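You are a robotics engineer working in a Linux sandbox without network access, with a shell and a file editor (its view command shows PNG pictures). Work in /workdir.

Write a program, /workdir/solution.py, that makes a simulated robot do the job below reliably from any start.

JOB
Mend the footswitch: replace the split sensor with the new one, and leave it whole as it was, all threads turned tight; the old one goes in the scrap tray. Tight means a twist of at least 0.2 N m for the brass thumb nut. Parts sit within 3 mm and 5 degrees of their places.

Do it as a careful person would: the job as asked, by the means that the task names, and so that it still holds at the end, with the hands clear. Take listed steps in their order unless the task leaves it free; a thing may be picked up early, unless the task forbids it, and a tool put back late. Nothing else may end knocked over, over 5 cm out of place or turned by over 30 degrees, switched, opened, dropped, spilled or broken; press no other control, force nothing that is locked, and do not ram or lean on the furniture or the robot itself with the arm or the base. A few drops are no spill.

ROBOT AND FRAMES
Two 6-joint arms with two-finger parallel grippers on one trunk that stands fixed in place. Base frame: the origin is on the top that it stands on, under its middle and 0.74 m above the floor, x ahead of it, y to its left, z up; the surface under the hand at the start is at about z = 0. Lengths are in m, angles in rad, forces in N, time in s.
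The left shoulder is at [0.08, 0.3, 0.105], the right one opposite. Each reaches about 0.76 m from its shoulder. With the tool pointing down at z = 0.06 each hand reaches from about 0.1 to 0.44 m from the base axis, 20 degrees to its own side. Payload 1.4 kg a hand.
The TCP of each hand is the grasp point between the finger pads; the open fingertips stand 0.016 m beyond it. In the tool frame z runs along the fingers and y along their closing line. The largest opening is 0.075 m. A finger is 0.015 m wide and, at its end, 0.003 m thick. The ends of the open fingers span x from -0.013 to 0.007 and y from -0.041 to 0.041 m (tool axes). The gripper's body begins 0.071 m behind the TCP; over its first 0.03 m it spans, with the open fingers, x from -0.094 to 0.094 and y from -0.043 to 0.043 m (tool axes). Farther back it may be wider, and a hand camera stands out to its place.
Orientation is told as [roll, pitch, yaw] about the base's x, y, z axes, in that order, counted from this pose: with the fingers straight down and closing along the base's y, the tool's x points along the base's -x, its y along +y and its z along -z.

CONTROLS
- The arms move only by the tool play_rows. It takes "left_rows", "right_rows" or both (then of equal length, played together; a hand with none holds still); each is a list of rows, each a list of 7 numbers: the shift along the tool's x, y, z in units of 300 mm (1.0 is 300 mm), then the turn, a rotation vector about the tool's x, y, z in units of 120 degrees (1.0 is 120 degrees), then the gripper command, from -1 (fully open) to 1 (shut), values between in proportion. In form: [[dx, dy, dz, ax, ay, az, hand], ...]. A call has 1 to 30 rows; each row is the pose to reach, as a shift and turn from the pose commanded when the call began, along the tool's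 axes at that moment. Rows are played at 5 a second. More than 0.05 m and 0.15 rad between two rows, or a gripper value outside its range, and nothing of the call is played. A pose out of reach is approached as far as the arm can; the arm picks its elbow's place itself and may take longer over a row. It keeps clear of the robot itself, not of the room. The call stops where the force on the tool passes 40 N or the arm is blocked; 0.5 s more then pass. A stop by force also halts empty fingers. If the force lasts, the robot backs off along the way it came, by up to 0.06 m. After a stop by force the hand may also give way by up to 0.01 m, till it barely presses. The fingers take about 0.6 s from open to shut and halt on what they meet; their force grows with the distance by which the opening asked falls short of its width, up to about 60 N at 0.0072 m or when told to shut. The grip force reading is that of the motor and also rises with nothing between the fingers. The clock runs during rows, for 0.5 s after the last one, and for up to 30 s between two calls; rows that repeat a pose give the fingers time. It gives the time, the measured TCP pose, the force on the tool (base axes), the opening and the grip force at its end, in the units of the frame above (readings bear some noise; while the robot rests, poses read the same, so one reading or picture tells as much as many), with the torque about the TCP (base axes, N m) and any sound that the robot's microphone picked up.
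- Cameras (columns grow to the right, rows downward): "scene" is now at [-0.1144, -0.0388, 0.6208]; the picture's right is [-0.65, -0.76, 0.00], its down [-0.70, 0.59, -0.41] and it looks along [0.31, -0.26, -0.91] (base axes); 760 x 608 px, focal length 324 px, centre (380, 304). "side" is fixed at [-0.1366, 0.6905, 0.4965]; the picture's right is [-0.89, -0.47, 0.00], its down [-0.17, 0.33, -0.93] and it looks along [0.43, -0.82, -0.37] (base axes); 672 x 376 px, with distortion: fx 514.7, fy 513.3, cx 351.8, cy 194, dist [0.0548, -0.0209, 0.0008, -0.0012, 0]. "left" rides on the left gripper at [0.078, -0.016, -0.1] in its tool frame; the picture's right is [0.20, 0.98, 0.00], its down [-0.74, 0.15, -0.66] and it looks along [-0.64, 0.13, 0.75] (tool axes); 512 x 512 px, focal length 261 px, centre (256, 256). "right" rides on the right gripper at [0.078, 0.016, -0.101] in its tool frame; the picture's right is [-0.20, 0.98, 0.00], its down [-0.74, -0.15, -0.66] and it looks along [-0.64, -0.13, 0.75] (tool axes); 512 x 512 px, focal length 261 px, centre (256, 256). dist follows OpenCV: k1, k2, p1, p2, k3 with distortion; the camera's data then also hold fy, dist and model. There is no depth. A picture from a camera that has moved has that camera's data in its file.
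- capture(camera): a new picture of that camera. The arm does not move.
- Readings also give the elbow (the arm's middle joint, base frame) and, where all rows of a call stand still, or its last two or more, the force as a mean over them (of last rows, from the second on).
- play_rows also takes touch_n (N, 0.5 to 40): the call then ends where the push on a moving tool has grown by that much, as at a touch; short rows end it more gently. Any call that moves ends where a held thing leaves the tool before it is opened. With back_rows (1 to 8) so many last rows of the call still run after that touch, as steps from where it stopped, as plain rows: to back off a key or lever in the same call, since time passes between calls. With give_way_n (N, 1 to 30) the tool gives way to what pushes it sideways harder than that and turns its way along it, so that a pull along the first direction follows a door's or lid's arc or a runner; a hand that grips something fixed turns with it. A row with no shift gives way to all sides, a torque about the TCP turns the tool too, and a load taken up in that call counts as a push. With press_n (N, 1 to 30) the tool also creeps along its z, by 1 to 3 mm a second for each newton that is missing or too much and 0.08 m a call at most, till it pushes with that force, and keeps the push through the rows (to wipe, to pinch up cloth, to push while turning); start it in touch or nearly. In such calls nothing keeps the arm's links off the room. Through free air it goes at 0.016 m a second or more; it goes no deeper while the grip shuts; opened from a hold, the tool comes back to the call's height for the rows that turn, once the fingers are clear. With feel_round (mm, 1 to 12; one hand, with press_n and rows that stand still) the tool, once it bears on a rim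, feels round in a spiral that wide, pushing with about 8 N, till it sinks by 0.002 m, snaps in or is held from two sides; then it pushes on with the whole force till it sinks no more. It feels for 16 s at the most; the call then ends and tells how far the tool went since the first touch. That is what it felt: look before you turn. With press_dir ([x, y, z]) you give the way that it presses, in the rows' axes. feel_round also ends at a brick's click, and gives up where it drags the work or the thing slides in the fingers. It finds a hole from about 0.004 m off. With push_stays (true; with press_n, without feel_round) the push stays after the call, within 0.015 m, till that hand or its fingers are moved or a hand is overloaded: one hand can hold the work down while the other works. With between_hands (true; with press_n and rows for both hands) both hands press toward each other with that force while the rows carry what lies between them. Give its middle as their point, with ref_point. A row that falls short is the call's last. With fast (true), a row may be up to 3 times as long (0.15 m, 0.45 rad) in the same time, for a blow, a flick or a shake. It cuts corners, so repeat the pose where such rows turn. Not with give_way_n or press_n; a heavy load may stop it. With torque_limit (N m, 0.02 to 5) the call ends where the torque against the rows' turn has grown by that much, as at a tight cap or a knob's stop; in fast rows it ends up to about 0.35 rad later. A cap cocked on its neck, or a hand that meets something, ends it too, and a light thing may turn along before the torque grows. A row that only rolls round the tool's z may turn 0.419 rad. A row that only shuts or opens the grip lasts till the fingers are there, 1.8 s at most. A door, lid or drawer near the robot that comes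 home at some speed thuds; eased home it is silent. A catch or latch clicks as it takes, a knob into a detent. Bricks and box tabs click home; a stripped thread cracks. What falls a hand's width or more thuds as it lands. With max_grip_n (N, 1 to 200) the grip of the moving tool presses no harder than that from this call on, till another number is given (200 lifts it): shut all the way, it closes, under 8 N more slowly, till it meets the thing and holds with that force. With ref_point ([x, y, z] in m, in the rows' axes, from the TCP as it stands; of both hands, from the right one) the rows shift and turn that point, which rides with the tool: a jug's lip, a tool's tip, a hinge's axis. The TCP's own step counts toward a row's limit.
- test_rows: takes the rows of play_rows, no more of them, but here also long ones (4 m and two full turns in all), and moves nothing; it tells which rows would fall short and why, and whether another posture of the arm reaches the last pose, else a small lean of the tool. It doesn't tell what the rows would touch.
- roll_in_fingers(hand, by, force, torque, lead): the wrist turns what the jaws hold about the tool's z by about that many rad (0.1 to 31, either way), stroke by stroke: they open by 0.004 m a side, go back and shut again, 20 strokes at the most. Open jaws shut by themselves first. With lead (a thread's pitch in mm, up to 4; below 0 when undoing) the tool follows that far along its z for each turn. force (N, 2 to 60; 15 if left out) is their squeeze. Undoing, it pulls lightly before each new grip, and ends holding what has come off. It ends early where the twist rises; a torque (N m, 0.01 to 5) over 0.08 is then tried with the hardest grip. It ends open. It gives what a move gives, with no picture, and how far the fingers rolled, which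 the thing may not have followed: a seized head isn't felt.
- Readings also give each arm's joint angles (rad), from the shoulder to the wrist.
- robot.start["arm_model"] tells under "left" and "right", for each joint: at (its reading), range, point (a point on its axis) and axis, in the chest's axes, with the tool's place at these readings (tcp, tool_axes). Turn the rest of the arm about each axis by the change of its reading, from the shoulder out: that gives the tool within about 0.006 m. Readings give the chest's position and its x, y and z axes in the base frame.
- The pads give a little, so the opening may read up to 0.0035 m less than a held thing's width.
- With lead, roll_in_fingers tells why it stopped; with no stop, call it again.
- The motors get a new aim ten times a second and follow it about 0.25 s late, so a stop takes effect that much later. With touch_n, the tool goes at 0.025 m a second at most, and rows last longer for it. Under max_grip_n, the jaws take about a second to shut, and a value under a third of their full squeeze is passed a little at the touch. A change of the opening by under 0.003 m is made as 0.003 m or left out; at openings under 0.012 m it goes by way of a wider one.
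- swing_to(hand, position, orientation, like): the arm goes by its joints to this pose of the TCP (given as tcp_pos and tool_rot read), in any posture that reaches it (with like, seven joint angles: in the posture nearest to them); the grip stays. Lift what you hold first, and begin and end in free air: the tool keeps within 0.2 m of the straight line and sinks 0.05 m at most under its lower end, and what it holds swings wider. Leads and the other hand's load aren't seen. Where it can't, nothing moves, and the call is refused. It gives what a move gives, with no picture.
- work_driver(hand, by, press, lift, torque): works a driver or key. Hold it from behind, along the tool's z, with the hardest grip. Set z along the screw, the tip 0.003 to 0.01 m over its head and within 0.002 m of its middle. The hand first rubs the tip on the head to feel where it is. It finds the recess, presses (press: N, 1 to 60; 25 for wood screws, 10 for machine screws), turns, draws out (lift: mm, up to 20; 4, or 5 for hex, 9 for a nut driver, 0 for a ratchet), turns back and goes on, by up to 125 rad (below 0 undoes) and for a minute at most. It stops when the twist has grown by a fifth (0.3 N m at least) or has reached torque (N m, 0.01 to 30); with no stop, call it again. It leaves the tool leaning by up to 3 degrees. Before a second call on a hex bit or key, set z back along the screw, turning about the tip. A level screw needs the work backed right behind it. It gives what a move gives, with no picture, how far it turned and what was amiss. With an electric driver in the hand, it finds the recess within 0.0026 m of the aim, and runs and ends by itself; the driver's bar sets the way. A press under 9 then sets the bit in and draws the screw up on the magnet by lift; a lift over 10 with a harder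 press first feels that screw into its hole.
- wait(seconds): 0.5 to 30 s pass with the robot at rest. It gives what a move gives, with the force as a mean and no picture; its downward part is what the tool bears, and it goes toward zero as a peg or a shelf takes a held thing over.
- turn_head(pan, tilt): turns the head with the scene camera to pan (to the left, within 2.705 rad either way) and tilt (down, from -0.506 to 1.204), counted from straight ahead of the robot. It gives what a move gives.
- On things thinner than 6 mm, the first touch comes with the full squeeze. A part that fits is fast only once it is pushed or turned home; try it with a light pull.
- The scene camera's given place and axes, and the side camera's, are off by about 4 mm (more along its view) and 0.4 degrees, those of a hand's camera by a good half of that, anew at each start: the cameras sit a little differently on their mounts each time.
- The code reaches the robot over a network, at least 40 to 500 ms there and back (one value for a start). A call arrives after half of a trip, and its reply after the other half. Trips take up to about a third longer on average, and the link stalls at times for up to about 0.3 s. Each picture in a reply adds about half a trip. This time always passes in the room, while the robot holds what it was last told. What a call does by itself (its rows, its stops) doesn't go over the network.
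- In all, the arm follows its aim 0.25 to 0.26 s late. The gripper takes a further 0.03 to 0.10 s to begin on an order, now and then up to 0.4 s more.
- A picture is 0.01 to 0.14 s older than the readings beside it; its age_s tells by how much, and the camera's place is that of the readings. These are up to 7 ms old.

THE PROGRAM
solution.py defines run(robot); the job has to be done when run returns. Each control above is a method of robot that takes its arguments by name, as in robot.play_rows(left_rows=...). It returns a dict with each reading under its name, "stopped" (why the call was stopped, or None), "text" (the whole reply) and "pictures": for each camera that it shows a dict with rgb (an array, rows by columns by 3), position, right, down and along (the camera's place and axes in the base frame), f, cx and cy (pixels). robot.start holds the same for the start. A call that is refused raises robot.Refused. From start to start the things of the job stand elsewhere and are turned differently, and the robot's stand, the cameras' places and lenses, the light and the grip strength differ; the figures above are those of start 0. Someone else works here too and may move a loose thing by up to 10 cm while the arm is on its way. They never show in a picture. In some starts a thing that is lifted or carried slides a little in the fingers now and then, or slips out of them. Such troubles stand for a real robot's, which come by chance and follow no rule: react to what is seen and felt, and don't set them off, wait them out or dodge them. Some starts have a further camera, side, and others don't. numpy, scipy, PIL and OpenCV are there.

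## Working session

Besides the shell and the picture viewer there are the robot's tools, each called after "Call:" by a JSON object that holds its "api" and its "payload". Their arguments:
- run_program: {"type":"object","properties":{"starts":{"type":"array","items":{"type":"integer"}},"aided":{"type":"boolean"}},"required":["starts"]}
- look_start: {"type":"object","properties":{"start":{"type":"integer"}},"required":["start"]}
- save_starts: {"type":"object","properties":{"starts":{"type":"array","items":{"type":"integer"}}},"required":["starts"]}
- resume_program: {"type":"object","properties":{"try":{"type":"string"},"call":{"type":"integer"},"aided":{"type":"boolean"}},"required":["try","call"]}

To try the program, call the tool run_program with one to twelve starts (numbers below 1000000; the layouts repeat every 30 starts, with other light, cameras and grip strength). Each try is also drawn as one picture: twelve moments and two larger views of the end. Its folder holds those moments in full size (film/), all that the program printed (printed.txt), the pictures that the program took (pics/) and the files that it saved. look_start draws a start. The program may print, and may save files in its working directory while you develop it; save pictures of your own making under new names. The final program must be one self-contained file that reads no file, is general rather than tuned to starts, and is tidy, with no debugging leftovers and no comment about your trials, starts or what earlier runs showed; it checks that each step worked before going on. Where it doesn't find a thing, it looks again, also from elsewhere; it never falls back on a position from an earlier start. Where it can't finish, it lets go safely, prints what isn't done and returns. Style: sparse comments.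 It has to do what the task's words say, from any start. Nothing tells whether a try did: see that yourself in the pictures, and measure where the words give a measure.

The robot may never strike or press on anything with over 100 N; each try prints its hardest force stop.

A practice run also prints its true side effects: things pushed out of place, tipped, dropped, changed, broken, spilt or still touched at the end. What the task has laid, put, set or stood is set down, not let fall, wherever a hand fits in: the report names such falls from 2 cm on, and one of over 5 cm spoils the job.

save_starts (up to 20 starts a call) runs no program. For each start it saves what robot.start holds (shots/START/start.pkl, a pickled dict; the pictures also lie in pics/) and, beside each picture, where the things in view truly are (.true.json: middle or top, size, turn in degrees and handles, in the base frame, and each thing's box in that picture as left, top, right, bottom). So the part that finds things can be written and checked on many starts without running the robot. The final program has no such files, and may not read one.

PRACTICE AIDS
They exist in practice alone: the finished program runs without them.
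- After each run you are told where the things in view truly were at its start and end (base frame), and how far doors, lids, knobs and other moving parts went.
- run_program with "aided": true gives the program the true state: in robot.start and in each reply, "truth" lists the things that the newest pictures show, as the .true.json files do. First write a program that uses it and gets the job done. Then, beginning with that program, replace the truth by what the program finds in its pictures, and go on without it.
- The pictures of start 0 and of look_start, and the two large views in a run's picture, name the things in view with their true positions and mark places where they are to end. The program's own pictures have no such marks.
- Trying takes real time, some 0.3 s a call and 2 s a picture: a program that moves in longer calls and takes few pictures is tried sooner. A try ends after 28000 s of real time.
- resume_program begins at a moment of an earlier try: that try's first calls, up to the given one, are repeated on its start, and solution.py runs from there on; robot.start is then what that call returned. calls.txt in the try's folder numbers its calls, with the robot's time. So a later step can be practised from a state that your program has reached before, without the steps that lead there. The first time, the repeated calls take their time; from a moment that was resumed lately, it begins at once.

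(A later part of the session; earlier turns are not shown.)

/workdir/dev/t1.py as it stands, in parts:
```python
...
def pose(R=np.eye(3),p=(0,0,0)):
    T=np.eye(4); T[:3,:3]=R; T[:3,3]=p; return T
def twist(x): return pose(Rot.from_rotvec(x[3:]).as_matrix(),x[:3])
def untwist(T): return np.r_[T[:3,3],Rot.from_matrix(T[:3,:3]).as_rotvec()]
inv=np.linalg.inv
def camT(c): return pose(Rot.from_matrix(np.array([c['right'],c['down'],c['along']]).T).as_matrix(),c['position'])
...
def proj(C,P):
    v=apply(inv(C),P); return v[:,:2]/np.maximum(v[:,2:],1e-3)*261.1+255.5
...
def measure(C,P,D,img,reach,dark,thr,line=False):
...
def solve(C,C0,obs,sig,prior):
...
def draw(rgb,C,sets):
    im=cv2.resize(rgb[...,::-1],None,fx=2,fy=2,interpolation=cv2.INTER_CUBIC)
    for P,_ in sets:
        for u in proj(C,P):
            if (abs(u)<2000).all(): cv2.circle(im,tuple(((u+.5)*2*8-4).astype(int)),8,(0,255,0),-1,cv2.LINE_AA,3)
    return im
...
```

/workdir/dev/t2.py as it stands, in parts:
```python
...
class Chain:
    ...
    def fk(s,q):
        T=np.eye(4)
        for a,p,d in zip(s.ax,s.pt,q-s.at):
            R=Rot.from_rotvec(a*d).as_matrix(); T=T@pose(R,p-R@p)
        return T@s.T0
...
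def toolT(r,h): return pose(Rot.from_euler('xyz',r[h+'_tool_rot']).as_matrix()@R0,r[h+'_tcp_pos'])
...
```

View /workdir/pics/a.png

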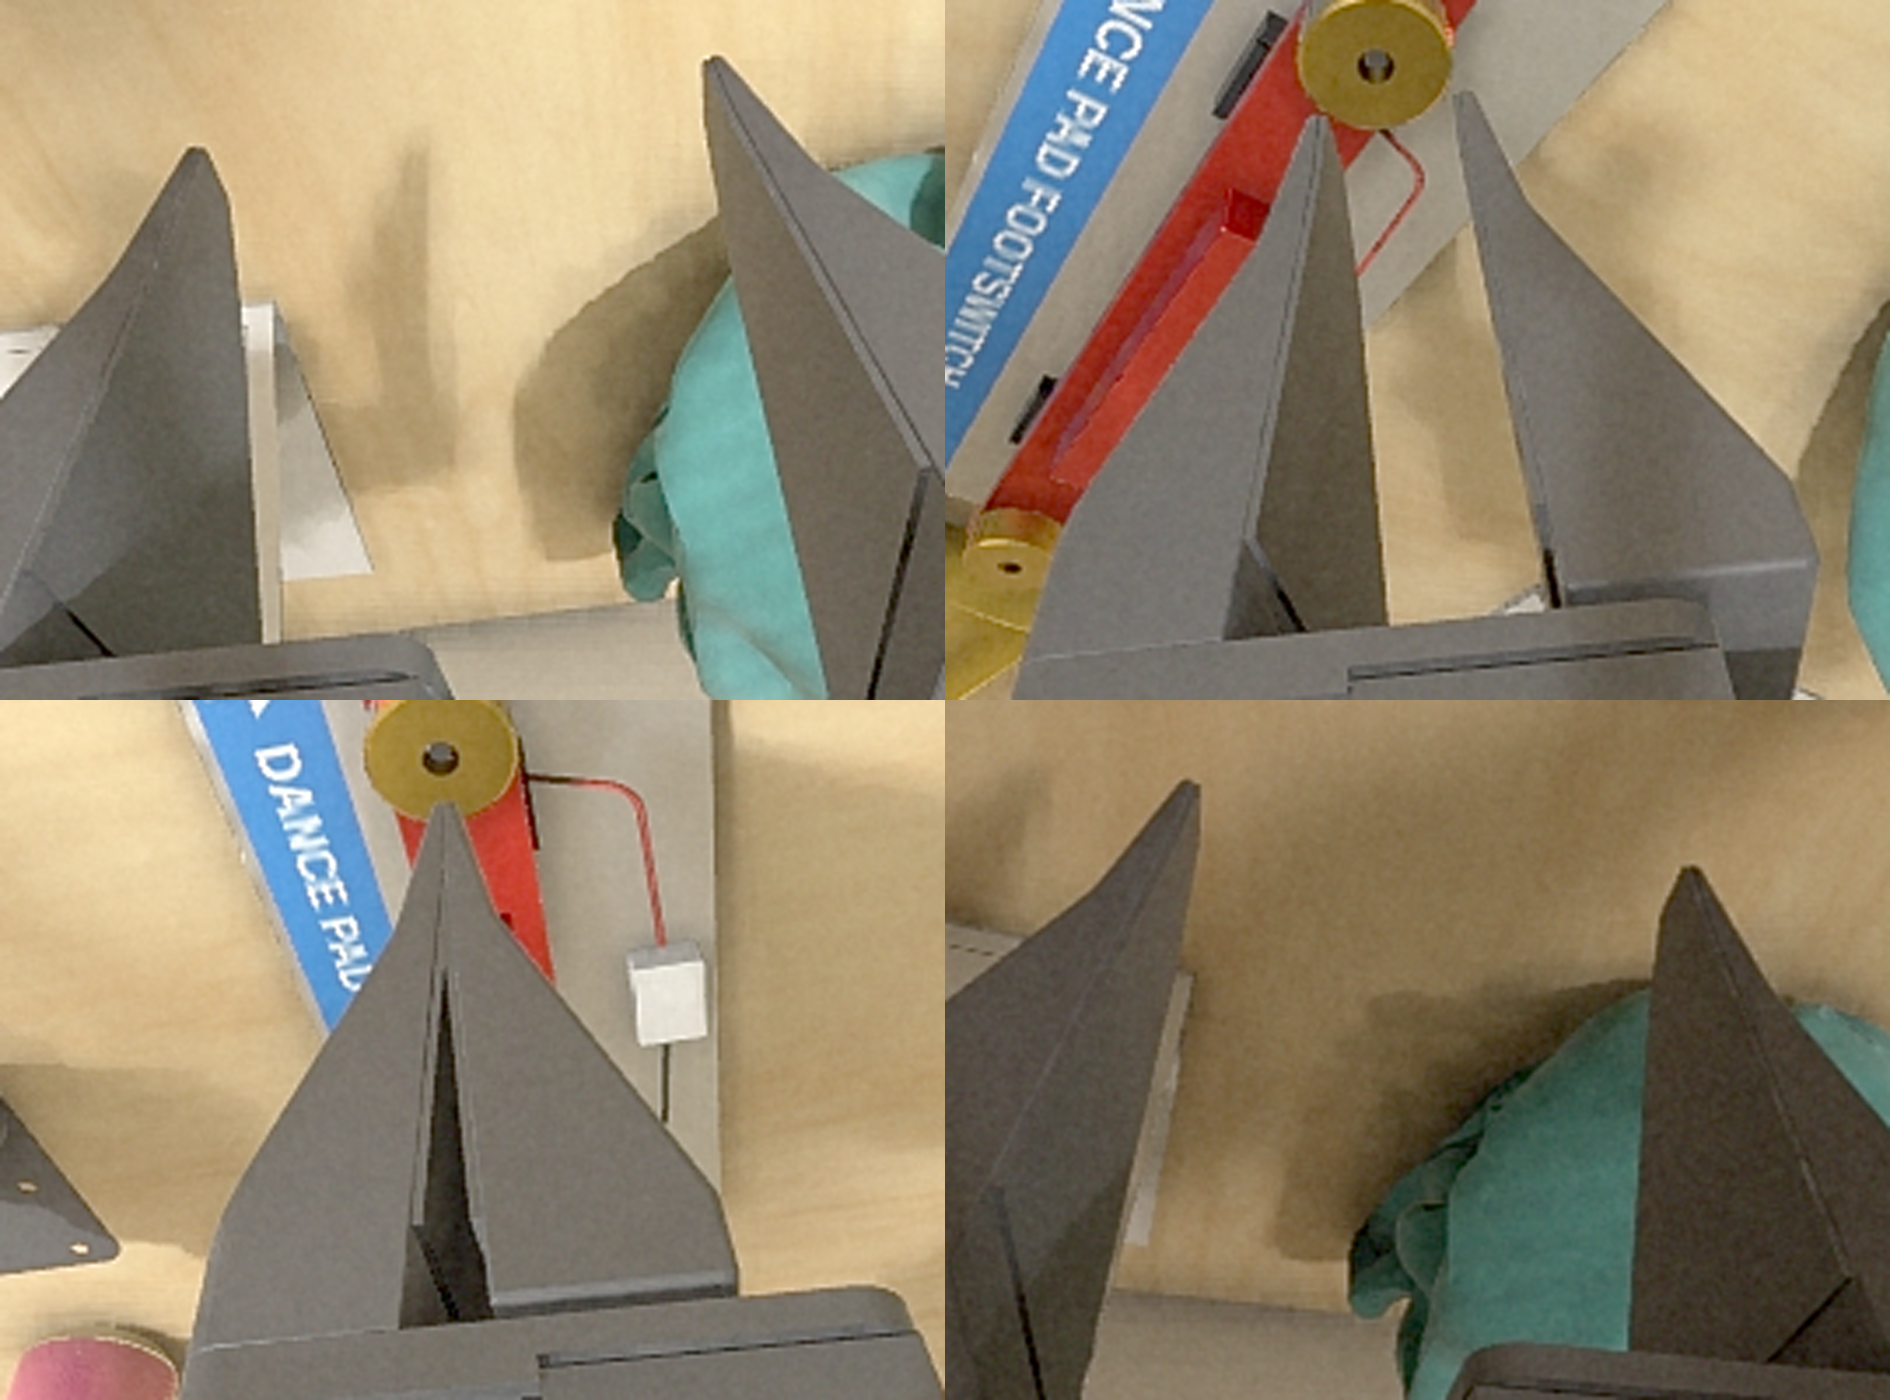

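```bash
cd /workdir; cat > dev/fing.py <<'E'
import sys; sys.path.insert(0,'dev')
from t2 import *
from scipy.optimize import least_squares
from scipy.sparse import lil_matrix
from scipy.optimize._numdiff import approx_derivative, group_columns
data=[];Xs={'left':[],'right':[]}
for s in range(30):
    st=pickle.load(open(f'shots/{s}/start.pkl','rb'))
    for h in Xs:
        Xs[h].append(inv(toolT(st,h))@camT(st['pictures'][h])); data.append((h,st['pictures'][h]['rgb'],st[h+'_width'],(s,h)))
X0={}
for h in Xs:
    A=np.array(Xs[h]); X0[h]=pose(Rot.from_matrix(A[:,:3,:3]).mean().as_matrix(),A[:,:3,3].mean(0)); print(X0[h],A[:,:3,3].std(0))
def tri(uL,uR):
    f=lambda p:np.r_[proj(X0['right'],np.array([[p[0],-p[1]-.0375,p[2]]]))[0]-uL,proj(X0['right'],np.array([[p[0],p[1]+.0375,p[2]]]))[0]-uR]
    r=least_squares(f,[0,0,0]); print(r.x,r.fun); return r.x
N0=tri((188,232.5),(331.6,207)); F0=tri((195.4,247.1),(331.4,221.4)); K=tri((160.9,270.9),(361.4,237.1)); O0=tri((184,232.5),(335.5,206.3))
for i,u in enumerate([(204.9,372.9),(366.6,390),(130,304),(400,260)]):
    C=X0['right']; d=C[:3,:3]@np.r_[(np.array(u)-255.5)/261.1,1]
    for y in ([.0375,.039] if i<2 else [.05,.055,.06]):
        yy=y*(1 if i%2 else -1); print(u,y,C[:3,3]+d*(yy-C[1,3])/d[1])
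pickle.dump((X0,data),open('dev/fing.pkl','wb'))
E
python3 dev/fing.py
```

```text
[[ 0.2032 -0.7383 -0.6431  0.0781]
 [ 0.9791  0.1534  0.1332 -0.0162]
 [ 0.0003 -0.6568  0.7541 -0.1012]
 [ 0.      0.      0.      1.    ]] [0.0005 0.0004 0.0003]
[[-0.2026 -0.7385 -0.6431  0.0781]
 [ 0.9793 -0.1528 -0.1331  0.0163]
 [ 0.0001 -0.6567  0.7541 -0.1003]
 [ 0.      0.      0.      1.    ]] [0.0004 0.0004 0.0001]
[-0.0054  0.0055  0.0289] [-0.0422 -0.2421  0.0391  0.2247]
[-0.0175  0.0057  0.0308] [-0.2572 -1.5458  0.2397  1.4402]
[-0.0017  0.0112 -0.0063] [-0.1968 -1.2587  0.1773  1.134 ]
[-0.0044  0.0073  0.0277] [ 0.0196  0.1123 -0.0181 -0.1038]
(204.9, 372.9) 0.0375 [-0.0505 -0.0375 -0.0373]
(204.9, 372.9) 0.039 [-0.0541 -0.039  -0.0355]
(366.6, 390) 0.0375 [-0.0366  0.0375 -0.0573]
(366.6, 390) 0.039 [-0.0448  0.039  -0.0543]
(130, 304) 0.05 [ 0.0065 -0.05   -0.034 ]
(130, 304) 0.055 [ 0.0011 -0.055  -0.029 ]
(130, 304) 0.06 [-0.0043 -0.06   -0.024 ]
(400, 260) 0.05 [ 0.0144  0.05   -0.0387]
(400, 260) 0.055 [ 0.005   0.055  -0.0296]
(400, 260) 0.06 [-0.0045  0.06   -0.0204]
```

```bash
cd /workdir; cat > dev/fing2.py <<'E'
import sys; sys.path.insert(0,'dev')
from t2 import *
from scipy.sparse import lil_matrix
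from scipy.optimize._numdiff import approx_derivative, group_columns
X0,data=pickle.load(open('dev/fing.pkl','rb'))
q0=dict(nx=.004,nz=.016,fx=-.006,fz=.016,f1x=-.035,f1y=.001,oy=.0018,kx=.008,ky=.007,kz=-.014,o2x=.013,o2y=.017)
names=list(q0)
def model(q,w,sgn):
    N=[q['nx'],0,q['nz']];F=[q['fx'],0,q['fz']];F1=[q['f1x'],q['f1y'],-.04];O=[q['nx'],q['oy'],q['nz']];K=[q['kx'],q['ky'],q['kz']];O2=[q['o2x'],q['o2y'],-.036]
    P=[];D=[]
    for a,b,n in[(F1,F,20),(F,N,6),(N,O,1),(O,K,14),(K,O2,14)]:
        a=np.array(a);b=np.array(b); s=np.linspace(.12,.88,n) if n>1 else np.array([.5])
        P.append(a+s[:,None]*(b-a)); D.append(np.tile((b-a)/np.linalg.norm(b-a),(n,1)))
    P=np.concatenate(P)+[0,w/2,0];D=np.concatenate(D)
    return P*[1,sgn,1],D*[1,sgn,1]*sgn
def both(q,w):
    a,b=model(q,w,1),model(q,w,-1); return np.r_[a[0],b[0]],np.r_[a[1],b[1]]
Cs=[X0[d[0]] for d in data]; q=dict(q0)
IM=[-np.sqrt(d[1].astype(np.float32).max(2))*16 for d in data]
IM=[-d[1].astype(np.float32).max(2) for d in data]
pr=np.array([.0015]*3+[.003]*3)
for reach in(12,8,5,3,2,2):
    obs=[measure(C,*both(q,d[2]),im,reach,None,5) for C,d,im in zip(Cs,data,IM)]
    def res(x):
        qq=dict(zip(names,x)); r=[]
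        for i,(d,(e,n,ok)) in enumerate(zip(data,obs)):
            dx=x[len(names)+6*i:][:6]
            r.append(((proj(X0[d[0]]@twist(dx),both(qq,d[2])[0][ok])-e[ok])*n[ok]).sum(1)); r.append(dx/pr*.3)
        return np.concatenate(r+[(x[:len(names)]-np.array(list(q0.values())))*50])
    S=lil_matrix((sum(o[2].sum()+6 for o in obs)+len(names),len(names)+6*len(Cs))); S[:,:len(names)]=1; k=0; isobs=np.zeros(S.shape[0],bool)
    for i,o in enumerate(obs): S[k:k+o[2].sum()+6,len(names)+6*i:len(names)+6*i+6]=1; isobs[k:k+o[2].sum()]=1; k+=o[2].sum()+6
    x=np.r_[[q[n] for n in names],np.concatenate([untwist(inv(X0[d[0]])@C) for d,C in zip(data,Cs)])]
    grp=group_columns(S)
    for it in range(6):
        r=res(x); J=approx_derivative(res,x,method='2-point',abs_step=1e-6,sparsity=(S,grp)).tocsr()
        w=np.where(isobs,1/(1+(r/(reach/5))**2),1)
        x-=np.linalg.solve((J.T@J.multiply(w[:,None])).toarray(),J.T@(w*r))
    q=dict(zip(names,x)); Cs=[X0[d[0]]@twist(x[len(names)+6*i:][:6]) for i,d in enumerate(data)]
    print({k:round(float(v)*1000,2) for k,v in q.items()},isobs.sum()/60,np.median(abs(r[isobs])))
E=np.array([np.r_[C[:3,3]-X0[d[0]][:3,3],untwist(inv(X0[d[0]])@C)[3:]] for C,d in zip(Cs,data)])*1000
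print(E[:8].round(1),E[30:32].round(1)); print(E[::2].mean(0),E[1::2].mean(0),E.std(0))
cv2.imwrite('pics/a.png',np.hstack([draw(data[i][1],Cs[i],[both(q,.075)])[350:800,200:850] for i in(1,30)]))
E
python3 dev/fing2.py
```

```text
{'nx': 11.82, 'nz': 8.66, 'fx': -20.57, 'fz': 3.93, 'f1x': -9.88, 'f1y': -10.56, 'oy': -5.63, 'kx': 29.79, 'ky': -2.02, 'kz': -54.12, 'o2x': 0.73, 'o2y': 34.8} 19.55 1.6402281523499038
{'nx': 16.4, 'nz': 0.11, 'fx': -22.8, 'fz': 17.25, 'f1x': -9.46, 'f1y': -11.34, 'oy': -6.91, 'kx': 35.0, 'ky': -6.29, 'kz': -62.62, 'o2x': 6.36, 'o2y': 25.91} 21.4 1.400156277832381
{'nx': 17.39, 'nz': -1.79, 'fx': -23.08, 'fz': 18.87, 'f1x': -6.14, 'f1y': -12.45, 'oy': -6.44, 'kx': 37.65, 'ky': -9.13, 'kz': -64.2, 'o2x': 6.81, 'o2y': 25.69} 20.133333333333333 0.918780875546666
{'nx': 16.73, 'nz': -0.51, 'fx': -23.73, 'fz': 19.83, 'f1x': -5.28, 'f1y': -13.0, 'oy': -5.75, 'kx': 37.26, 'ky': -9.25, 'kz': -63.27, 'o2x': 7.26, 'o2y': 25.99} 16.366666666666667 0.3652547939319918
{'nx': 16.89, 'nz': -0.54, 'fx': -23.57, 'fz': 19.74, 'f1x': -4.83, 'f1y': -13.25, 'oy': -5.59, 'kx': 37.59, 'ky': -9.42, 'kz': -63.65, 'o2x': 6.83, 'o2y': 26.81} 13.783333333333333 0.215174897651179
{'nx': 16.68, 'nz': -0.39, 'fx': -24.17, 'fz': 19.87, 'f1x': -4.57, 'f1y': -13.41, 'oy': -5.35, 'kx': 37.52, 'ky': -9.38, 'kz': -63.58, 'o2x': 6.84, 'o2y': 26.86} 13.65 0.19398139114708335
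[[ 3.9  1.7  2.7  3.1 -0.6  0.2]
 [-3.2 -1.3  1.2 -3.4 -1.7 -3.4]
 [ 0.4  1.7  0.9  0.2  0.4  2.2]
 [-8.4 -0.3 -1.4 -2.   1.7 -0.9]
 [ 1.8  0.1  0.6  1.4 -0.9 -1.1]
 [-0.1  0.1 -1.7 -0.6 -0.2 -0.1]
 [ 2.   1.3  1.1  1.9 -0.8 -0.9]
 [-2.3  0.2 -1.6  0.4  3.7  0.9]] [[ 5.   6.8  4.6  2.7  4.7 -3.1]
 [-1.3 -1.9 -1.6 -1.5  0.   0.1]]
[ 1.3255  1.8913  1.4639  0.8034  0.8345 -0.1025] [-1.4261 -1.783  -1.3155 -1.1254 -1.2894 -0.1587] [2.6029 2.5696 3.2146 1.7634 2.7118 1.5537]
```

View /workdir/pics/a.png

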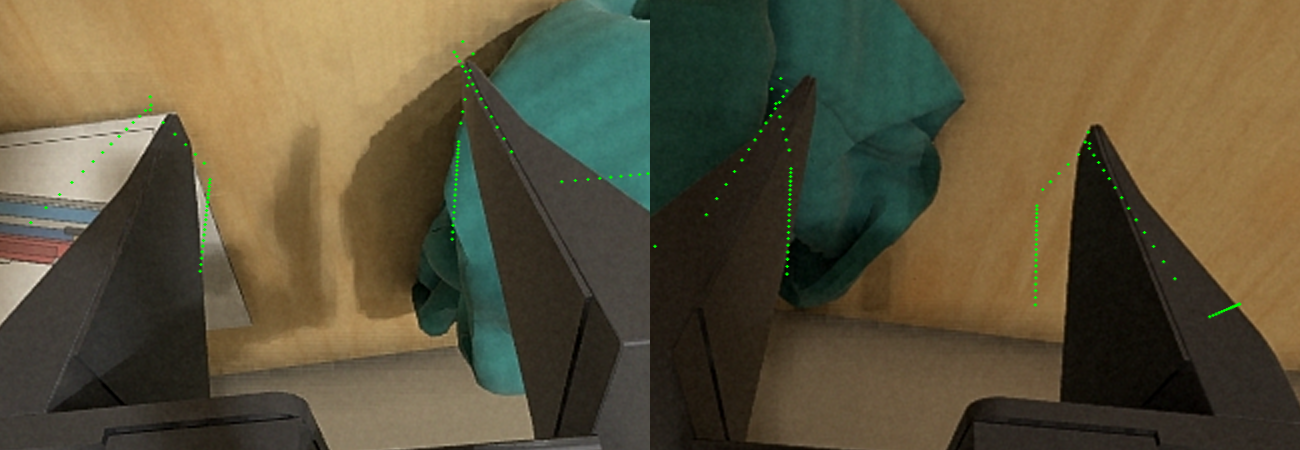

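```bash
cd /workdir; sed -i 's/D\*\[1,sgn,1\]\*sgn/-D*[1,sgn,1]*sgn/' dev/fing2.py; python3 dev/fing2.py
```

```text
{'nx': 4.87, 'nz': 14.66, 'fx': -7.23, 'fz': 14.71, 'f1x': -53.92, 'f1y': 2.48, 'oy': 2.95, 'kx': 4.14, 'ky': 8.39, 'kz': -11.48, 'o2x': 4.05, 'o2y': 19.65} 94.43333333333334 0.18313533400066584
{'nx': 4.95, 'nz': 15.45, 'fx': -8.44, 'fz': 15.02, 'f1x': -57.04, 'f1y': 2.74, 'oy': 2.79, 'kx': 4.42, 'ky': 8.0, 'kz': -10.84, 'o2x': 4.72, 'o2y': 18.24} 103.08333333333333 0.08496992899021474
{'nx': 4.84, 'nz': 15.52, 'fx': -8.93, 'fz': 14.53, 'f1x': -57.12, 'f1y': 2.81, 'oy': 2.87, 'kx': 4.47, 'ky': 7.93, 'kz': -10.82, 'o2x': 4.59, 'o2y': 18.38} 102.75 0.07201696234196864
{'nx': 4.77, 'nz': 15.62, 'fx': -9.22, 'fz': 14.22, 'f1x': -57.15, 'f1y': 2.83, 'oy': 2.92, 'kx': 4.49, 'ky': 7.91, 'kz': -10.84, 'o2x': 4.55, 'o2y': 18.43} 101.7 0.06866146259172734
{'nx': 4.7, 'nz': 15.71, 'fx': -9.43, 'fz': 13.98, 'f1x': -57.05, 'f1y': 2.81, 'oy': 2.96, 'kx': 4.52, 'ky': 7.89, 'kz': -10.85, 'o2x': 4.58, 'o2y': 18.4} 99.65 0.06340053727032273
{'nx': 4.7, 'nz': 15.72, 'fx': -9.49, 'fz': 13.91, 'f1x': -57.06, 'f1y': 2.82, 'oy': 2.96, 'kx': 4.53, 'ky': 7.89, 'kz': -10.86, 'o2x': 4.58, 'o2y': 18.4} 99.93333333333334 0.06310610722441075
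[[ 4.  -0.3  1.6  0.8 -0.  -0.3]
 [ 0.  -1.6  0.7  2.3  0.5  0.5]
 [-1.9 -0.1  0.8  1.4 -1.2  7.9]
 [ 1.2 -0.1 -1.2 -0.  -0.1 -0.6]
 [-0.3 -2.5  2.9 -4.8 -4.1 -2.5]
 [ 1.8  1.2 -3.6  0.6  0.8  0.3]
 [-0.1 -1.2  2.2  0.3  0.2  0.8]
 [ 0.4  1.6 -1.7  0.1  4.3  3.6]] [[ 4.9  0.8  0.4  0.4 -0.6  3. ]
 [-2.6 -0.5  0.1 -0.3  0.9  0.5]]
[ 0.1122 -0.0161  0.9682 -0.3344 -0.1968  1.8947] [-0.0356  0.3586 -1.0124  0.2698  1.2222 -0.192 ] [2.4664 1.2816 2.3317 2.0611 1.9848 2.4452]
```

View /workdir/pics/a.png

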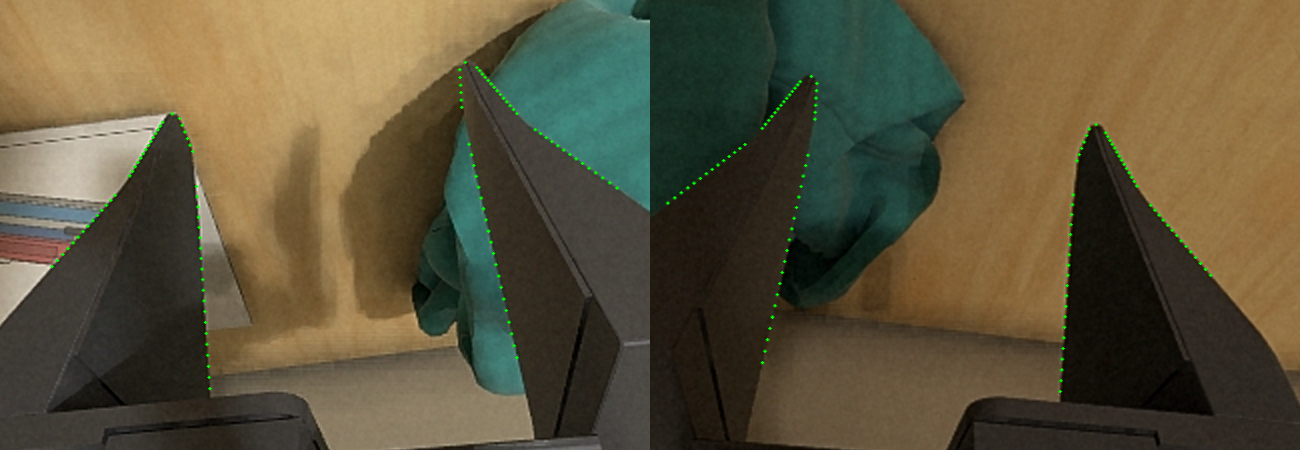

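```bash
cd /workdir; cat >> dev/fing2.py <<'E'
pickle.dump({d[3]:C for d,C in zip(data,Cs)},open('dev/X.pkl','wb'))
E
python3 dev/fing2.py >/dev/null; cat > dev/t3.py <<'E'
import sys; sys.path.insert(0,'dev')
from t2 import *
from scipy.optimize import least_squares
res=pickle.load(open('dev/v2.pkl','rb')); XX=pickle.load(open('dev/X.pkl','rb'))
for run,s in[('006_start0',0),('006_start15',15)]:
    st,h,m,X,V=res[run]; ch=Chain(st['arm_model'][h],np.array([0,0,.105])); V=[v for v in V[:21] if v[3]>160]
    Xf=XX[(s,h)]
    for free in(0,1):
        def f(x):
            Xt=pose(p=x[6:9]*free)@Xf
            r=[]
            for q,Tr,Tt,n in V:
                A=ch.fk(q+x[:6]); B=Tt@X@inv(Xt)
                r.append(np.r_[(B[:3,3]-A[:3,3]),Rot.from_matrix(B[:3,:3]@A[:3,:3].T).as_rotvec()*.2])
            return np.concatenate(r)*1000
        r=least_squares(f,np.zeros(9),loss='soft_l1'); print(run,(r.x*1000).round(1),r.fun.reshape(-1,6).std(0).round(2),r.fun.reshape(-1,6).mean(0).round(2))
        if not free: print(r.fun.reshape(-1,6).round(1))
E
python3 dev/t3.py
```

```text
006_start0 [-11.6 -18.2  15.1 -14.7 -19.4  -9.8   0.    0.    0. ] [0.52 0.84 0.56 0.86 0.52 0.58] [-0.23 -0.1   0.02  0.11 -0.11  0.05]
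[[-0.6  0.2 -0.8 -0.1  0.  -0.3]
 [-0.7 -0.3 -0.6  0.1  0.1 -0.3]
 [-0.9  0.3 -0.3 -0.7  0.1 -0. ]
 [-0.2  1.6  0.9  0.4  1.7  1.1]
 [ 0.3  0.4 -0.2 -1.4 -0.5 -0.3]
 [ 0.4  0.2  0.7 -0.4 -0.7  0.4]
 [ 0.4 -0.1  0.6  0.  -0.6  0.6]
 [ 0.4 -0.7 -0.2  1.1 -0.2  0.5]
 [-0.1 -1.3 -0.1  1.8  0.1 -0.5]
 [-0.3 -1.5 -0.6  1.9 -0.2 -0.2]
 [-0.5 -1.3 -0.   0.2 -0.3 -0.7]
 [ 0.5 -1.2  0.5 -0.   0.   0.3]
 [-0.2 -0.7  1.1 -0.8  0.2 -0.3]
 [-0.8  0.1  0.2 -1.1 -0.4 -0.2]
 [-1.4  1.5 -1.  -0.2 -0.4  0.9]
 [ 0.4  0.8  0.5 -0.1 -0.7 -1.1]
 [-0.2  0.2 -0.2 -0.1 -0.   0.8]
 [-0.2 -0.3 -0.2  1.1 -0.1 -0.3]
 [-0.7  0.1 -0.   0.5 -0.2  0.7]]
006_start0 [-12.3 -16.9  13.7 -14.6 -19.4 -10.6   0.7   0.2   0.1] [0.36 0.74 0.53 0.86 0.52 0.58] [-0.2  -0.14  0.02  0.11 -0.11  0.01]
006_start15 [11.7 -2.5  4.7 -7.  14.8 29.9  0.   0.   0. ] [1.03 0.85 1.05 1.07 1.72 0.62] [ 0.03 -0.04  0.1  -0.17 -0.01  0.04]
[[-0.2 -0.9  0.   0.9 -0.3  0.5]
 [ 0.7  0.7  0.1 -0.4  0.5  0.6]
 [-1.5 -0.8  0.6 -1.2  0.2 -0.5]
 [-1.3  0.7 -0.8 -2.1 -2.9  0.3]
 [ 1.5  0.4  0.9  0.8  3.4  0.9]
 [ 0.6  0.7 -0.2  0.2  0.   0.7]
 [ 2.7 -2.7 -0.3  0.4  3.5  0.6]
 [-0.3  0.3 -1.4  0.3  0.2 -0.6]
 [-1.  -0.2 -1.5  1.1 -1.6 -1. ]
 [-0.3  0.1 -1.2  1.1 -1.4  0.2]
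 [-0.6 -0.4 -0.1 -0.8 -0.1 -0.7]
 [-0.2  0.6  0.7 -1.4  2.1 -0.5]
 [-0.4 -0.3  1.6 -1.6  0.9 -0.4]
 [ 0.5  0.5  2.8  1.5 -2.3 -0.2]
 [ 0.6 -0.4 -0.2 -1.5 -0.8  0.9]
 [-1.   0.5  0.5  0.1 -1.3 -0.7]
 [ 0.5  0.5  0.1 -0.2 -0.2  0.6]]
006_start15 [ 11.2   2.9  23.6 -31.7  14.6  29.7   0.8   0.6  -6.4] [0.77 0.74 0.91 1.07 1.72 0.62] [-0.01 -0.05  0.08 -0.1  -0.01 -0.01]
```

```bash
cd /workdir; mkdir -p src; cat > src/a_geo.py <<'E'
import cv2
import numpy as np
from scipy.ndimage import gaussian_filter1d, map_coordinates
from scipy.spatial.transform import Rotation

inv = np.linalg.inv
norm = np.linalg.norm
DOWN = np.diag([-1.0, 1.0, -1.0])


class Trouble(Exception):
    """A step could not be done."""


# ---------------------------------------------------------------- poses

def pose(turn=None, at=(0, 0, 0)):
    T = np.eye(4)
    if turn is not None:
        T[:3, :3] = turn
    T[:3, 3] = at
    return T


def shift(x=0.0, y=0.0, z=0.0):
    return pose(None, (x, y, z))


def rodrigues(vector):
    return cv2.Rodrigues(np.array(vector, float))[0]


def level(x, y, z, yaw=0.0):
    return pose(rodrigues([0, 0, yaw]), (x, y, z))


def downward(x, y, z, yaw=0.0):
    return level(x, y, z, yaw) @ pose(DOWN)


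def twist(x):
    return pose(rodrigues(x[3:]), x[:3])


def untwist(T):
    return np.r_[T[:3, 3], Rotation.from_matrix(T[:3, :3]).as_rotvec()]


def apply(T, points):
    return np.asarray(points) @ T[:3, :3].T + T[:3, 3]


def heading(T):
    """Yaw of an upright part or of a tool that points down."""
    return np.arctan2(-T[0, 1], T[1, 1])


def wrap(angle, period=2 * np.pi):
    return (angle + period / 2) % period - period / 2


def lean(T):
    return np.arccos(min(1.0, abs(T[2, 2])))


def flattened(T, z):
    return level(T[0, 3], T[1, 3], z, heading(T))
E
cat > src/b_edges.py <<'E'


# ---------------------------------------------------------------- pictures

class Picture:
    """A camera picture with the colour channels in which the parts' edges show."""

    def __init__(self, data):
        self.f = data["f"]
        self.centre = np.array([data["cx"], data["cy"]]) - 0.5
        axes = np.array([data["right"], data["down"], data["along"]]).T
        self.pose = pose(Rotation.from_matrix(axes).as_matrix(), data["position"])
        self.rgb = np.asarray(data["rgb"], np.float32)
        self.size = np.array(self.rgb.shape[1::-1])
        self.hidden = np.zeros(self.rgb.shape[:2], np.uint8)
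        r, g, b = cv2.split(self.rgb)
        total = r + g + b + 20
        blue = ((b - r) / total > 0.1).astype(np.uint8)
        patch = cv2.morphologyEx(blue, cv2.MORPH_CLOSE, np.ones((13, 13), np.uint8))
        self.channel = {
            "blue": b - r, "patch": cv2.GaussianBlur(patch * np.float32(100), (0, 0), 1),
            "grey": 300 * (b - r) / total, "red": r - g, "brass": 300 * (g - b) / total,
            "light": total / 3, "dark": -self.rgb.max(2)}

    def project(self, T, points):
        v = apply(T, points)
        return v[..., :2] / np.maximum(v[..., 2:], 1e-3) * self.f + self.centre

    def sample(self, image, u):
        return map_coordinates(image, [u[..., 1], u[..., 0]], order=1, mode="nearest")

    def shows(self, u):
        inside = ((u > 3) & (u < self.size - 4)).all(-1)
        return inside & (self.sample(self.hidden, u) == 0)

    def cover(self, T, points, margin=5):
        """Marks the outline of these points as hidden."""
        hull = cv2.convexHull(np.clip(self.project(T, points), -2000, 2000).astype(np.int32))
        cv2.fillPoly(self.hidden, [hull], 255)
        cv2.polylines(self.hidden, [hull], True, 255, margin)

    def find_edges(self, T, edges, reach):
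        """Looks across each point of an outline for its edge: model points, pixels, normals."""
        points, along = edges.points, edges.along
        if edges.side:
            outward = np.cross(along, [0, 0, 1])
            facing = ((inv(T)[:3, 3] - points) * outward).sum(1) * edges.side > 0
            points, along = points[facing], along[facing]
        u = self.project(T, points)
        seen = self.shows(u)
        points, u = points[seen], u[seen]
        t = self.project(T, points + 1e-4 * along[seen]) - u
        t /= norm(t, axis=1, keepdims=True) + 1e-12
        n = np.c_[-t[:, 1], t[:, 0]]
        s = np.arange(-reach - 2, reach + 2.01, 0.5)
        grid = u[:, None] + s[None, :, None] * n[:, None]
        profile = sum(self.sample(self.channel[edges.channel], grid + k * t[:, None]) for k in (-1, 0, 1)) / 3
        slope = -2 * gaussian_filter1d(profile, 1.4, axis=1, order=1)
        best = np.argmax(slope[:, 4:-4] * (1 - 0.3 * (s[4:-4] / reach) ** 2), 1) + 4
        a, b, c = (slope[np.arange(len(u)), best + k] for k in (-1, 0, 1))
        offset = s[best] + 0.5 * np.clip(0.5 * (a - c) / np.minimum(a - 2 * b + c, -1e-6), -1, 1)
        found = u + offset[:, None] * n
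        good = (b > edges.contrast) & (b >= a) & (b >= c) & self.shows(found)
        return points[good], found[good], n[good], len(u)


class Edges:
    """Points on an outline that has more of a colour channel to its left than to its right.

    With side 1 only the stretch that faces the camera counts, with -1 the one turned away.
    """

    def __init__(self, corners, channel, contrast=5, side=0, step=0.003, closed=True):
        corners = np.array(corners, float)
        points, along = [], []
        for a, b in zip(corners, np.roll(corners, -1, 0) if closed else corners[1:]):
            count = max(1, round(norm(b - a) / step))
            points += [a + (b - a) * (k + 0.5) / count for k in range(count)]
            along += [(b - a) / norm(b - a)] * count
        self.points, self.along = np.array(points), np.array(along)
        self.channel, self.contrast, self.side = channel, contrast, side


def rectangle(x0, x1, y0, y1, z):
    return [(x0, y0, z), (x1, y0, z), (x1, y1, z), (x0, y1, z)]


def circle(radius, z, count=40, x=0.0, y=0.0):
    a = np.arange(count) * 2 * np.pi / count
    radius /= np.cos(np.pi / count)
    return np.c_[x + radius * np.cos(a), y + radius * np.sin(a), np.full(count, z)]


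def fit(picture, place, spread, stages, start=None):
    """Fits outlines to a picture.

    place(x) is the part's pose in the camera for the unknowns x, whose prior covariance is spread;
    stages lists (outlines, reach in pixels). Gives x, its covariance, and how many points
    lie on an edge and how many were in view.
    """
    prior = inv(spread)
    x = np.zeros(len(prior)) if start is None else np.array(start, float)
    for outlines, reach in stages:
        found = [picture.find_edges(place(x), edges, reach) for edges in outlines]
        points, pixels, normals = (np.concatenate([f[k] for f in found]) for k in range(3))
        scale = max(0.4, reach / 4)

        def miss(x):
            return ((picture.project(place(x), points) - pixels) * normals).sum(1)

        r = miss(x)
        J = np.array([(miss(x + 1e-5 * d) - r) / 1e-5 for d in np.eye(len(x))]).T
        for k in range(5):
            weight = 1 / (1 + (r / (scale * (3 if k == 0 else 1))) ** 2) ** 2 / (2 * scale) ** 2
            information = J.T @ (J * weight[:, None]) + prior
            x = x - np.linalg.solve(information, J.T @ (weight * r) + prior @ x)
            r = miss(x)
    return x, inv(information), int((abs(r) < 0.7).sum()), sum(f[3] for f in found)
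E
cat > src/c_parts.py <<'E'


# ---------------------------------------------------------------- the parts, in their own frames

STUDS = (0.097, -0.097)
STUD_TOP, SEAT, BAR_REST, NUT_REST = 0.043, 0.011, 0.027, 0.032
NUT_HEIGHT, FINGERTIP = 0.014, 0.016

LABEL = rectangle(-0.0509, -0.025, -0.1199, 0.1199, 0.0115)
LABEL_PATCH = Edges(LABEL, "patch", 10)
MOUNT_EDGES = [
    Edges(LABEL, "blue", 6),
    Edges(rectangle(-0.0549, 0.0549, -0.1299, 0.1299, 0.0102), "grey", 3, side=-1),
    Edges(rectangle(0.0322, 0.0498, -0.0139, 0.0139, 0.0201), "light", 5, step=0.002)]

FINGER = np.array([(-0.0571, 0.0028, -0.04), (-0.0095, 0, 0.0139), (0.0047, 0, 0.0157),
                   (0.0047, 0.003, 0.0157), (0.0045, 0.0079, -0.0109), (0.0046, 0.0184, -0.036)])
HAND_BODY = [(x, y, z) for x in (-0.085, 0.012) for y in (-0.06, 0.06) for z in (-0.066, -0.1)]


def finger_outline(width, side):
    return (FINGER + [0, width / 2, 0]) * [1, side, 1]
E
cat > src/d_arm.py <<'E'


# ---------------------------------------------------------------- an arm with its camera

class Arm:
    """One arm. Poses are true ones in the mount's frame; the joints' errors are learnt by eye."""

    FRICTION = np.array([0.005, 0.011, 0.011, 0.005, 0.004, 0.007])
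    PLAY = np.array([0.003, 0.002, 0.002, 0.003, 0.003, 0.003])

    def __init__(self, robot, hand, mount):
        self.robot, self.hand, self.mount = robot, hand, mount
        model = robot.start["arm_model"][hand]
        chest = np.array(robot.start["chest position"])
        self.moving = [i for i, axis in enumerate(model["axis"]) if any(axis)]
        self.home, self.limits, self.points, self.axes = (
            np.array(model[key], float)[self.moving] for key in ("at", "range", "point", "axis"))
        self.points += chest
        self.axes /= norm(self.axes, axis=1, keepdims=True)
        self.tool = pose(Rotation.from_matrix(np.array(model["tool_axes"]).T).as_matrix(), model["tcp"] + chest)
        self.read(robot.start)
        self.aim = self.q.copy()
        self.grip = -1.0
        self.eye = inv(self.fk(self.q)) @ Picture(robot.start["pictures"][hand]).pose
        # Unknowns: six joint offsets, the mount's x, y and yaw, and six joints' play at present.
        self.errors = np.zeros(15)
        self.spread = np.diag(np.r_[[0.04] * 6, 0.008, 0.008, 0.02, self.PLAY] ** 2)
        self.seen_at = self.q.copy()

    def fk(self, q, jacobian=False):
        T, axes, points = np.eye(4), [], []
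        for axis, point, angle in zip(self.axes, self.points, q - self.home):
            axes.append(T[:3, :3] @ axis)
            points.append(apply(T, point))
            R = rodrigues(axis * angle)
            T = T @ pose(R, point - R @ point)
        T = T @ self.tool
        if jacobian:
            return T, np.c_[np.cross(axes, T[:3, 3] - points), axes].T
        return T

    def ik(self, T, q):
        """Joint angles near q for a pose in the base frame, or None."""
        for _ in range(40):
            now, J = self.fk(q, True)
            miss = np.r_[T[:3, 3] - now[:3, 3], untwist(pose(T[:3, :3] @ now[:3, :3].T))[3:]]
            if abs(miss).max() < 2e-6:
                return q
            step = np.linalg.solve(J.T @ J + 1e-6 * np.eye(6), J.T @ miss)
            q = q + step / max(1, abs(step).max() / 0.4)
        return None

    def read(self, reply):
        self.reply = reply
        turn = Rotation.from_euler("xyz", reply[self.hand + "_tool_rot"]).as_matrix() @ DOWN
        rough = np.array(reply[self.hand + "_joint angles"])[self.moving]
        q = self.ik(pose(turn, reply[self.hand + "_tcp_pos"]), rough)
        self.q = rough if q is None else q
        self.width = reply[self.hand + "_width"]
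        return reply

    def base(self, errors=None):
        """The mount's frame in the base frame."""
        e = self.errors if errors is None else errors
        return self.mount @ level(e[6], e[7], 0, e[8])

    def where(self, q=None, errors=None):
        e = self.errors if errors is None else errors
        return inv(self.base(e)) @ self.fk((self.q if q is None else q) + e[:6] + e[9:])

    def joints_for(self, T, near=None, margin=0.03):
        """The readings at which the tool truly is at T, or None if it is out of reach."""
        T = self.base() @ T
        if near is None:
            near = np.array([0, 0.3, 1.6, 1.2, 1.57, 0])
            outward = T[:3, 3] - 0.044 * T[:3, 0] - self.points[0]
            azimuth = np.arctan2(outward[1], outward[0])
            near[0] = azimuth * self.axes[0, 2]
            near[5] = wrap(heading(T) - azimuth) * np.sign(self.axes[5, 2])
        q = self.ik(T, near)
        if q is None:
            return None
        q = q - self.errors[:6] - self.errors[9:]
        return q if (q > self.limits[:, 0] + margin).all() and (q < self.limits[:, 1] - margin).all() else None

    def play(self, path, grip=None, **options):
        """Commands these joint angles, one row for each."""
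        if grip is not None:
            self.grip = grip
        origin = inv(self.fk(self.aim))
        steps = [untwist(origin @ self.fk(q)) for q in path]
        rows = [[*map(float, s[:3] / 0.3), *map(float, s[3:] / np.radians(120)), float(self.grip)] for s in steps]
        reply = self.read(self.robot.play_rows(**{self.hand + "_rows": rows}, **options))
        self.aim = path[-1].copy()
        self.halted = bool(reply["stopped"]) or any("out of reach" in key for key in reply)
        if self.halted:
            self.aim = self.q.copy()
        note("play", self, len(rows), options)  # dev
        return reply

    def move(self, T, grip=None, pace=0.03, **options):
        """Moves along a straight line to the true pose T, by at most pace a row."""
        goal = self.joints_for(T)
        if goal is None:
            raise Trouble("a pose is out of the %s arm's reach" % self.hand)
        a, b = self.fk(self.aim), self.fk(goal)
        turn = (goal - self.aim)[[0, 5]] @ np.sign(self.axes[[0, 5], 2])
        turn += wrap(heading(b) - heading(a) - turn)
        tilt = untwist(inv(level(0, 0, 0, turn) @ a) @ b)[3:]
        count = int(np.ceil(max(1, norm(b[:3, 3] - a[:3, 3]) / pace, (abs(turn) + norm(tilt)) / 0.14)))
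        path, q = [], self.aim
        for s in np.arange(1, count + 1) / count:
            R = rodrigues([0, 0, s * turn]) @ a[:3, :3] @ rodrigues(s * tilt)
            q = self.ik(pose(R, a[:3, 3] + s * (b[:3, 3] - a[:3, 3])), q)
            if q is None:
                raise Trouble("a path is out of the %s arm's reach" % self.hand)
            q = np.clip(q, self.limits[:, 0] + 0.005, self.limits[:, 1] - 0.005)
            path.append(q)
        for k in range(0, count, 18):
            self.play(path[k:k + 18], grip, **options)
            if self.halted:
                break
        return not self.halted

    def set_grip(self, grip, rows=2, **options):
        self.play([self.aim] * rows, grip, **options)

    def open_to(self, width):
        self.set_grip(1 - 2 * width / 0.075)

    def snap(self):
        picture = Picture(self.robot.capture(camera=self.hand)["pictures"][self.hand])
        to_camera = inv(self.eye)
        picture.cover(to_camera, HAND_BODY)
        for side in (1, -1):
            corners = finger_outline(self.width, side)
            picture.cover(to_camera, corners[:5])
            root = corners[5] + [0, 0.02 * side, -0.03]
            picture.cover(to_camera, [corners[0], corners[4], corners[5], root, root - [0, 0.035 * side, 0]])
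        return picture

    def calibrate_eye(self):
        """Finds the camera's true place on the hand from the outline of the open fingers."""
        picture = Picture(self.robot.capture(camera=self.hand)["pictures"][self.hand])
        outlines = [Edges(finger_outline(self.width, side)[::-side], "dark", 3, step=0.002, closed=False)
                    for side in (1, -1)]
        x, _, good, seen = fit(picture, lambda x: inv(self.eye @ twist(x)), np.diag(np.repeat([0.003, 0.003], 3) ** 2),
                               [(outlines, reach) for reach in (14, 9, 5, 3, 2, 2)])
        note("eye", x, good, seen)  # dev
        if good > 0.5 * seen:
            self.eye = self.eye @ twist(x)
        return good > 0.5 * seen

    def sight(self, picture, first=False):
        """Corrects the arm's errors by what the picture shows of the mount."""
        moved = np.minimum(1, abs(self.q - self.seen_at) / 0.006)
        drift = 0.004 * norm(self.q - self.seen_at)
        spread = self.spread + np.diag(np.r_[[drift] * 6, 0, 0, 0, self.PLAY * (0.3 + moved)] ** 2)

        def place(x):
            return inv(self.where(errors=self.errors + x) @ self.eye)

        fine = [(MOUNT_EDGES, reach) for reach in (6, 4, 2, 2)]
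        rough = [([LABEL_PATCH], reach) for reach in (45, 30, 20, 10)] if first else []
        x, spread, good, seen = fit(picture, place, spread, rough + fine)
        note("sight", self, x, good, seen)  # dev
        if good < max(40, 0.35 * seen):
            return False
        self.errors += x
        # The play is no lasting error: what is not learnt of it is kept loose for the next look.
        self.spread, self.seen_at = spread, self.q.copy()
        return True

    def look(self, first=False):
        picture = self.snap()
        picture.mounted = self.sight(picture, first)
        picture.pose = self.where() @ self.eye
        keep(self, picture)  # dev
        return picture
E
cat > src/dev.py <<'E'

import pickle, os
np.set_printoptions(precision=2, suppress=True, linewidth=200)
KEPT = []
def fmt(T):
    e = Rotation.from_matrix(T[:3, :3] @ (DOWN if T[2, 2] < 0 else np.eye(3))).as_euler('xyz')
    return '[%.1f %.1f %.1f|%.1f %.1f %.1f]' % (*(T[:3, 3] * 1000), *np.degrees(e))
def note(kind, *a):
    if kind == 'play':
        s = a[0]; r = s.reply
        print('  %.0fs play' % r['time'], s.hand[0], a[1], a[2] or '', fmt(s.where()), 'aim-q', ((s.aim - s.q) * 1000).round(), 'w%.1f' % (s.width * 1000), 'F', r[s.hand + '_wrist_force'], r['stopped'] or '', extra(r))
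    elif kind == 'sight':
        s = a[0]; print('  sight', fmt(s.where(errors=s.errors + a[1])), 'was', fmt(s.where()), a[2:])
    else:
        print(kind, *[fmt(x) if isinstance(x, np.ndarray) and x.shape == (4, 4) else x * 1000 if isinstance(x, np.ndarray) else x for x in a])
def extra(r):
    return [l for l in r['text'].split('\n') if not l.startswith(('time', 'left_', 'right_', 'chest', 'head pan', 'left joints allow', 'right joints allow'))] or ''
def keep(arm, picture):
    n = len(KEPT); KEPT.append(n)
    os.makedirs('k', exist_ok=True)
    pickle.dump(dict(rgb=picture.rgb.astype(np.uint8), pose=picture.pose, eye=arm.eye, q=arm.q, width=arm.width, errors=arm.errors.copy(), hand=arm.hand, time=arm.reply['time'], mounted=picture.mounted), open('k%03d.pkl' % n, 'wb'))
    print('  pic', n)
def truth(robot, reply, name):
    return [t for t in reply['truth'] if t['name'] == name]
E
cat > src/x1.py <<'E'

def run(robot):
    m = truth(robot, robot.start, 'sensor mount')[0]['centre']
    arm = Arm(robot, 'right' if m[1] < -0.1 else 'left', level(m[0], m[1], 0))
    arm.move(downward(0.015, 0, 0.13))
    arm.calibrate_eye()
    arm.look(True)
    arm.move(downward(0, 0.05, 0.10, -1.2)); arm.look(True)
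    arm.move(downward(0, 0.097, 0.075, 0), grip=-0.2); arm.look()
    for k in range(2):
        arm.move(downward(0, 0.097, 0.0505, 0), pace=0.01); arm.look()
    arm.set_grip(1, max_grip_n=15); arm.look()
    print(arm.errors * 1000)
    for k in range(3):
        r = arm.read(robot.roll_in_fingers(hand=arm.hand, by=-12, force=15, lead=-1.0)); arm.aim = arm.q.copy()
        print(r['time'], extra(r), fmt(arm.where()), arm.width, r[arm.hand + '_joint angles'])
        arm.look()
        print(truth(robot, robot.capture(camera=arm.hand), 'brass thumb nut'))
E
cat src/a_geo.py src/b_edges.py src/c_parts.py src/d_arm.py src/dev.py src/x1.py > solution.py; python3 -c "import solution"
```

```text
(no output)
```

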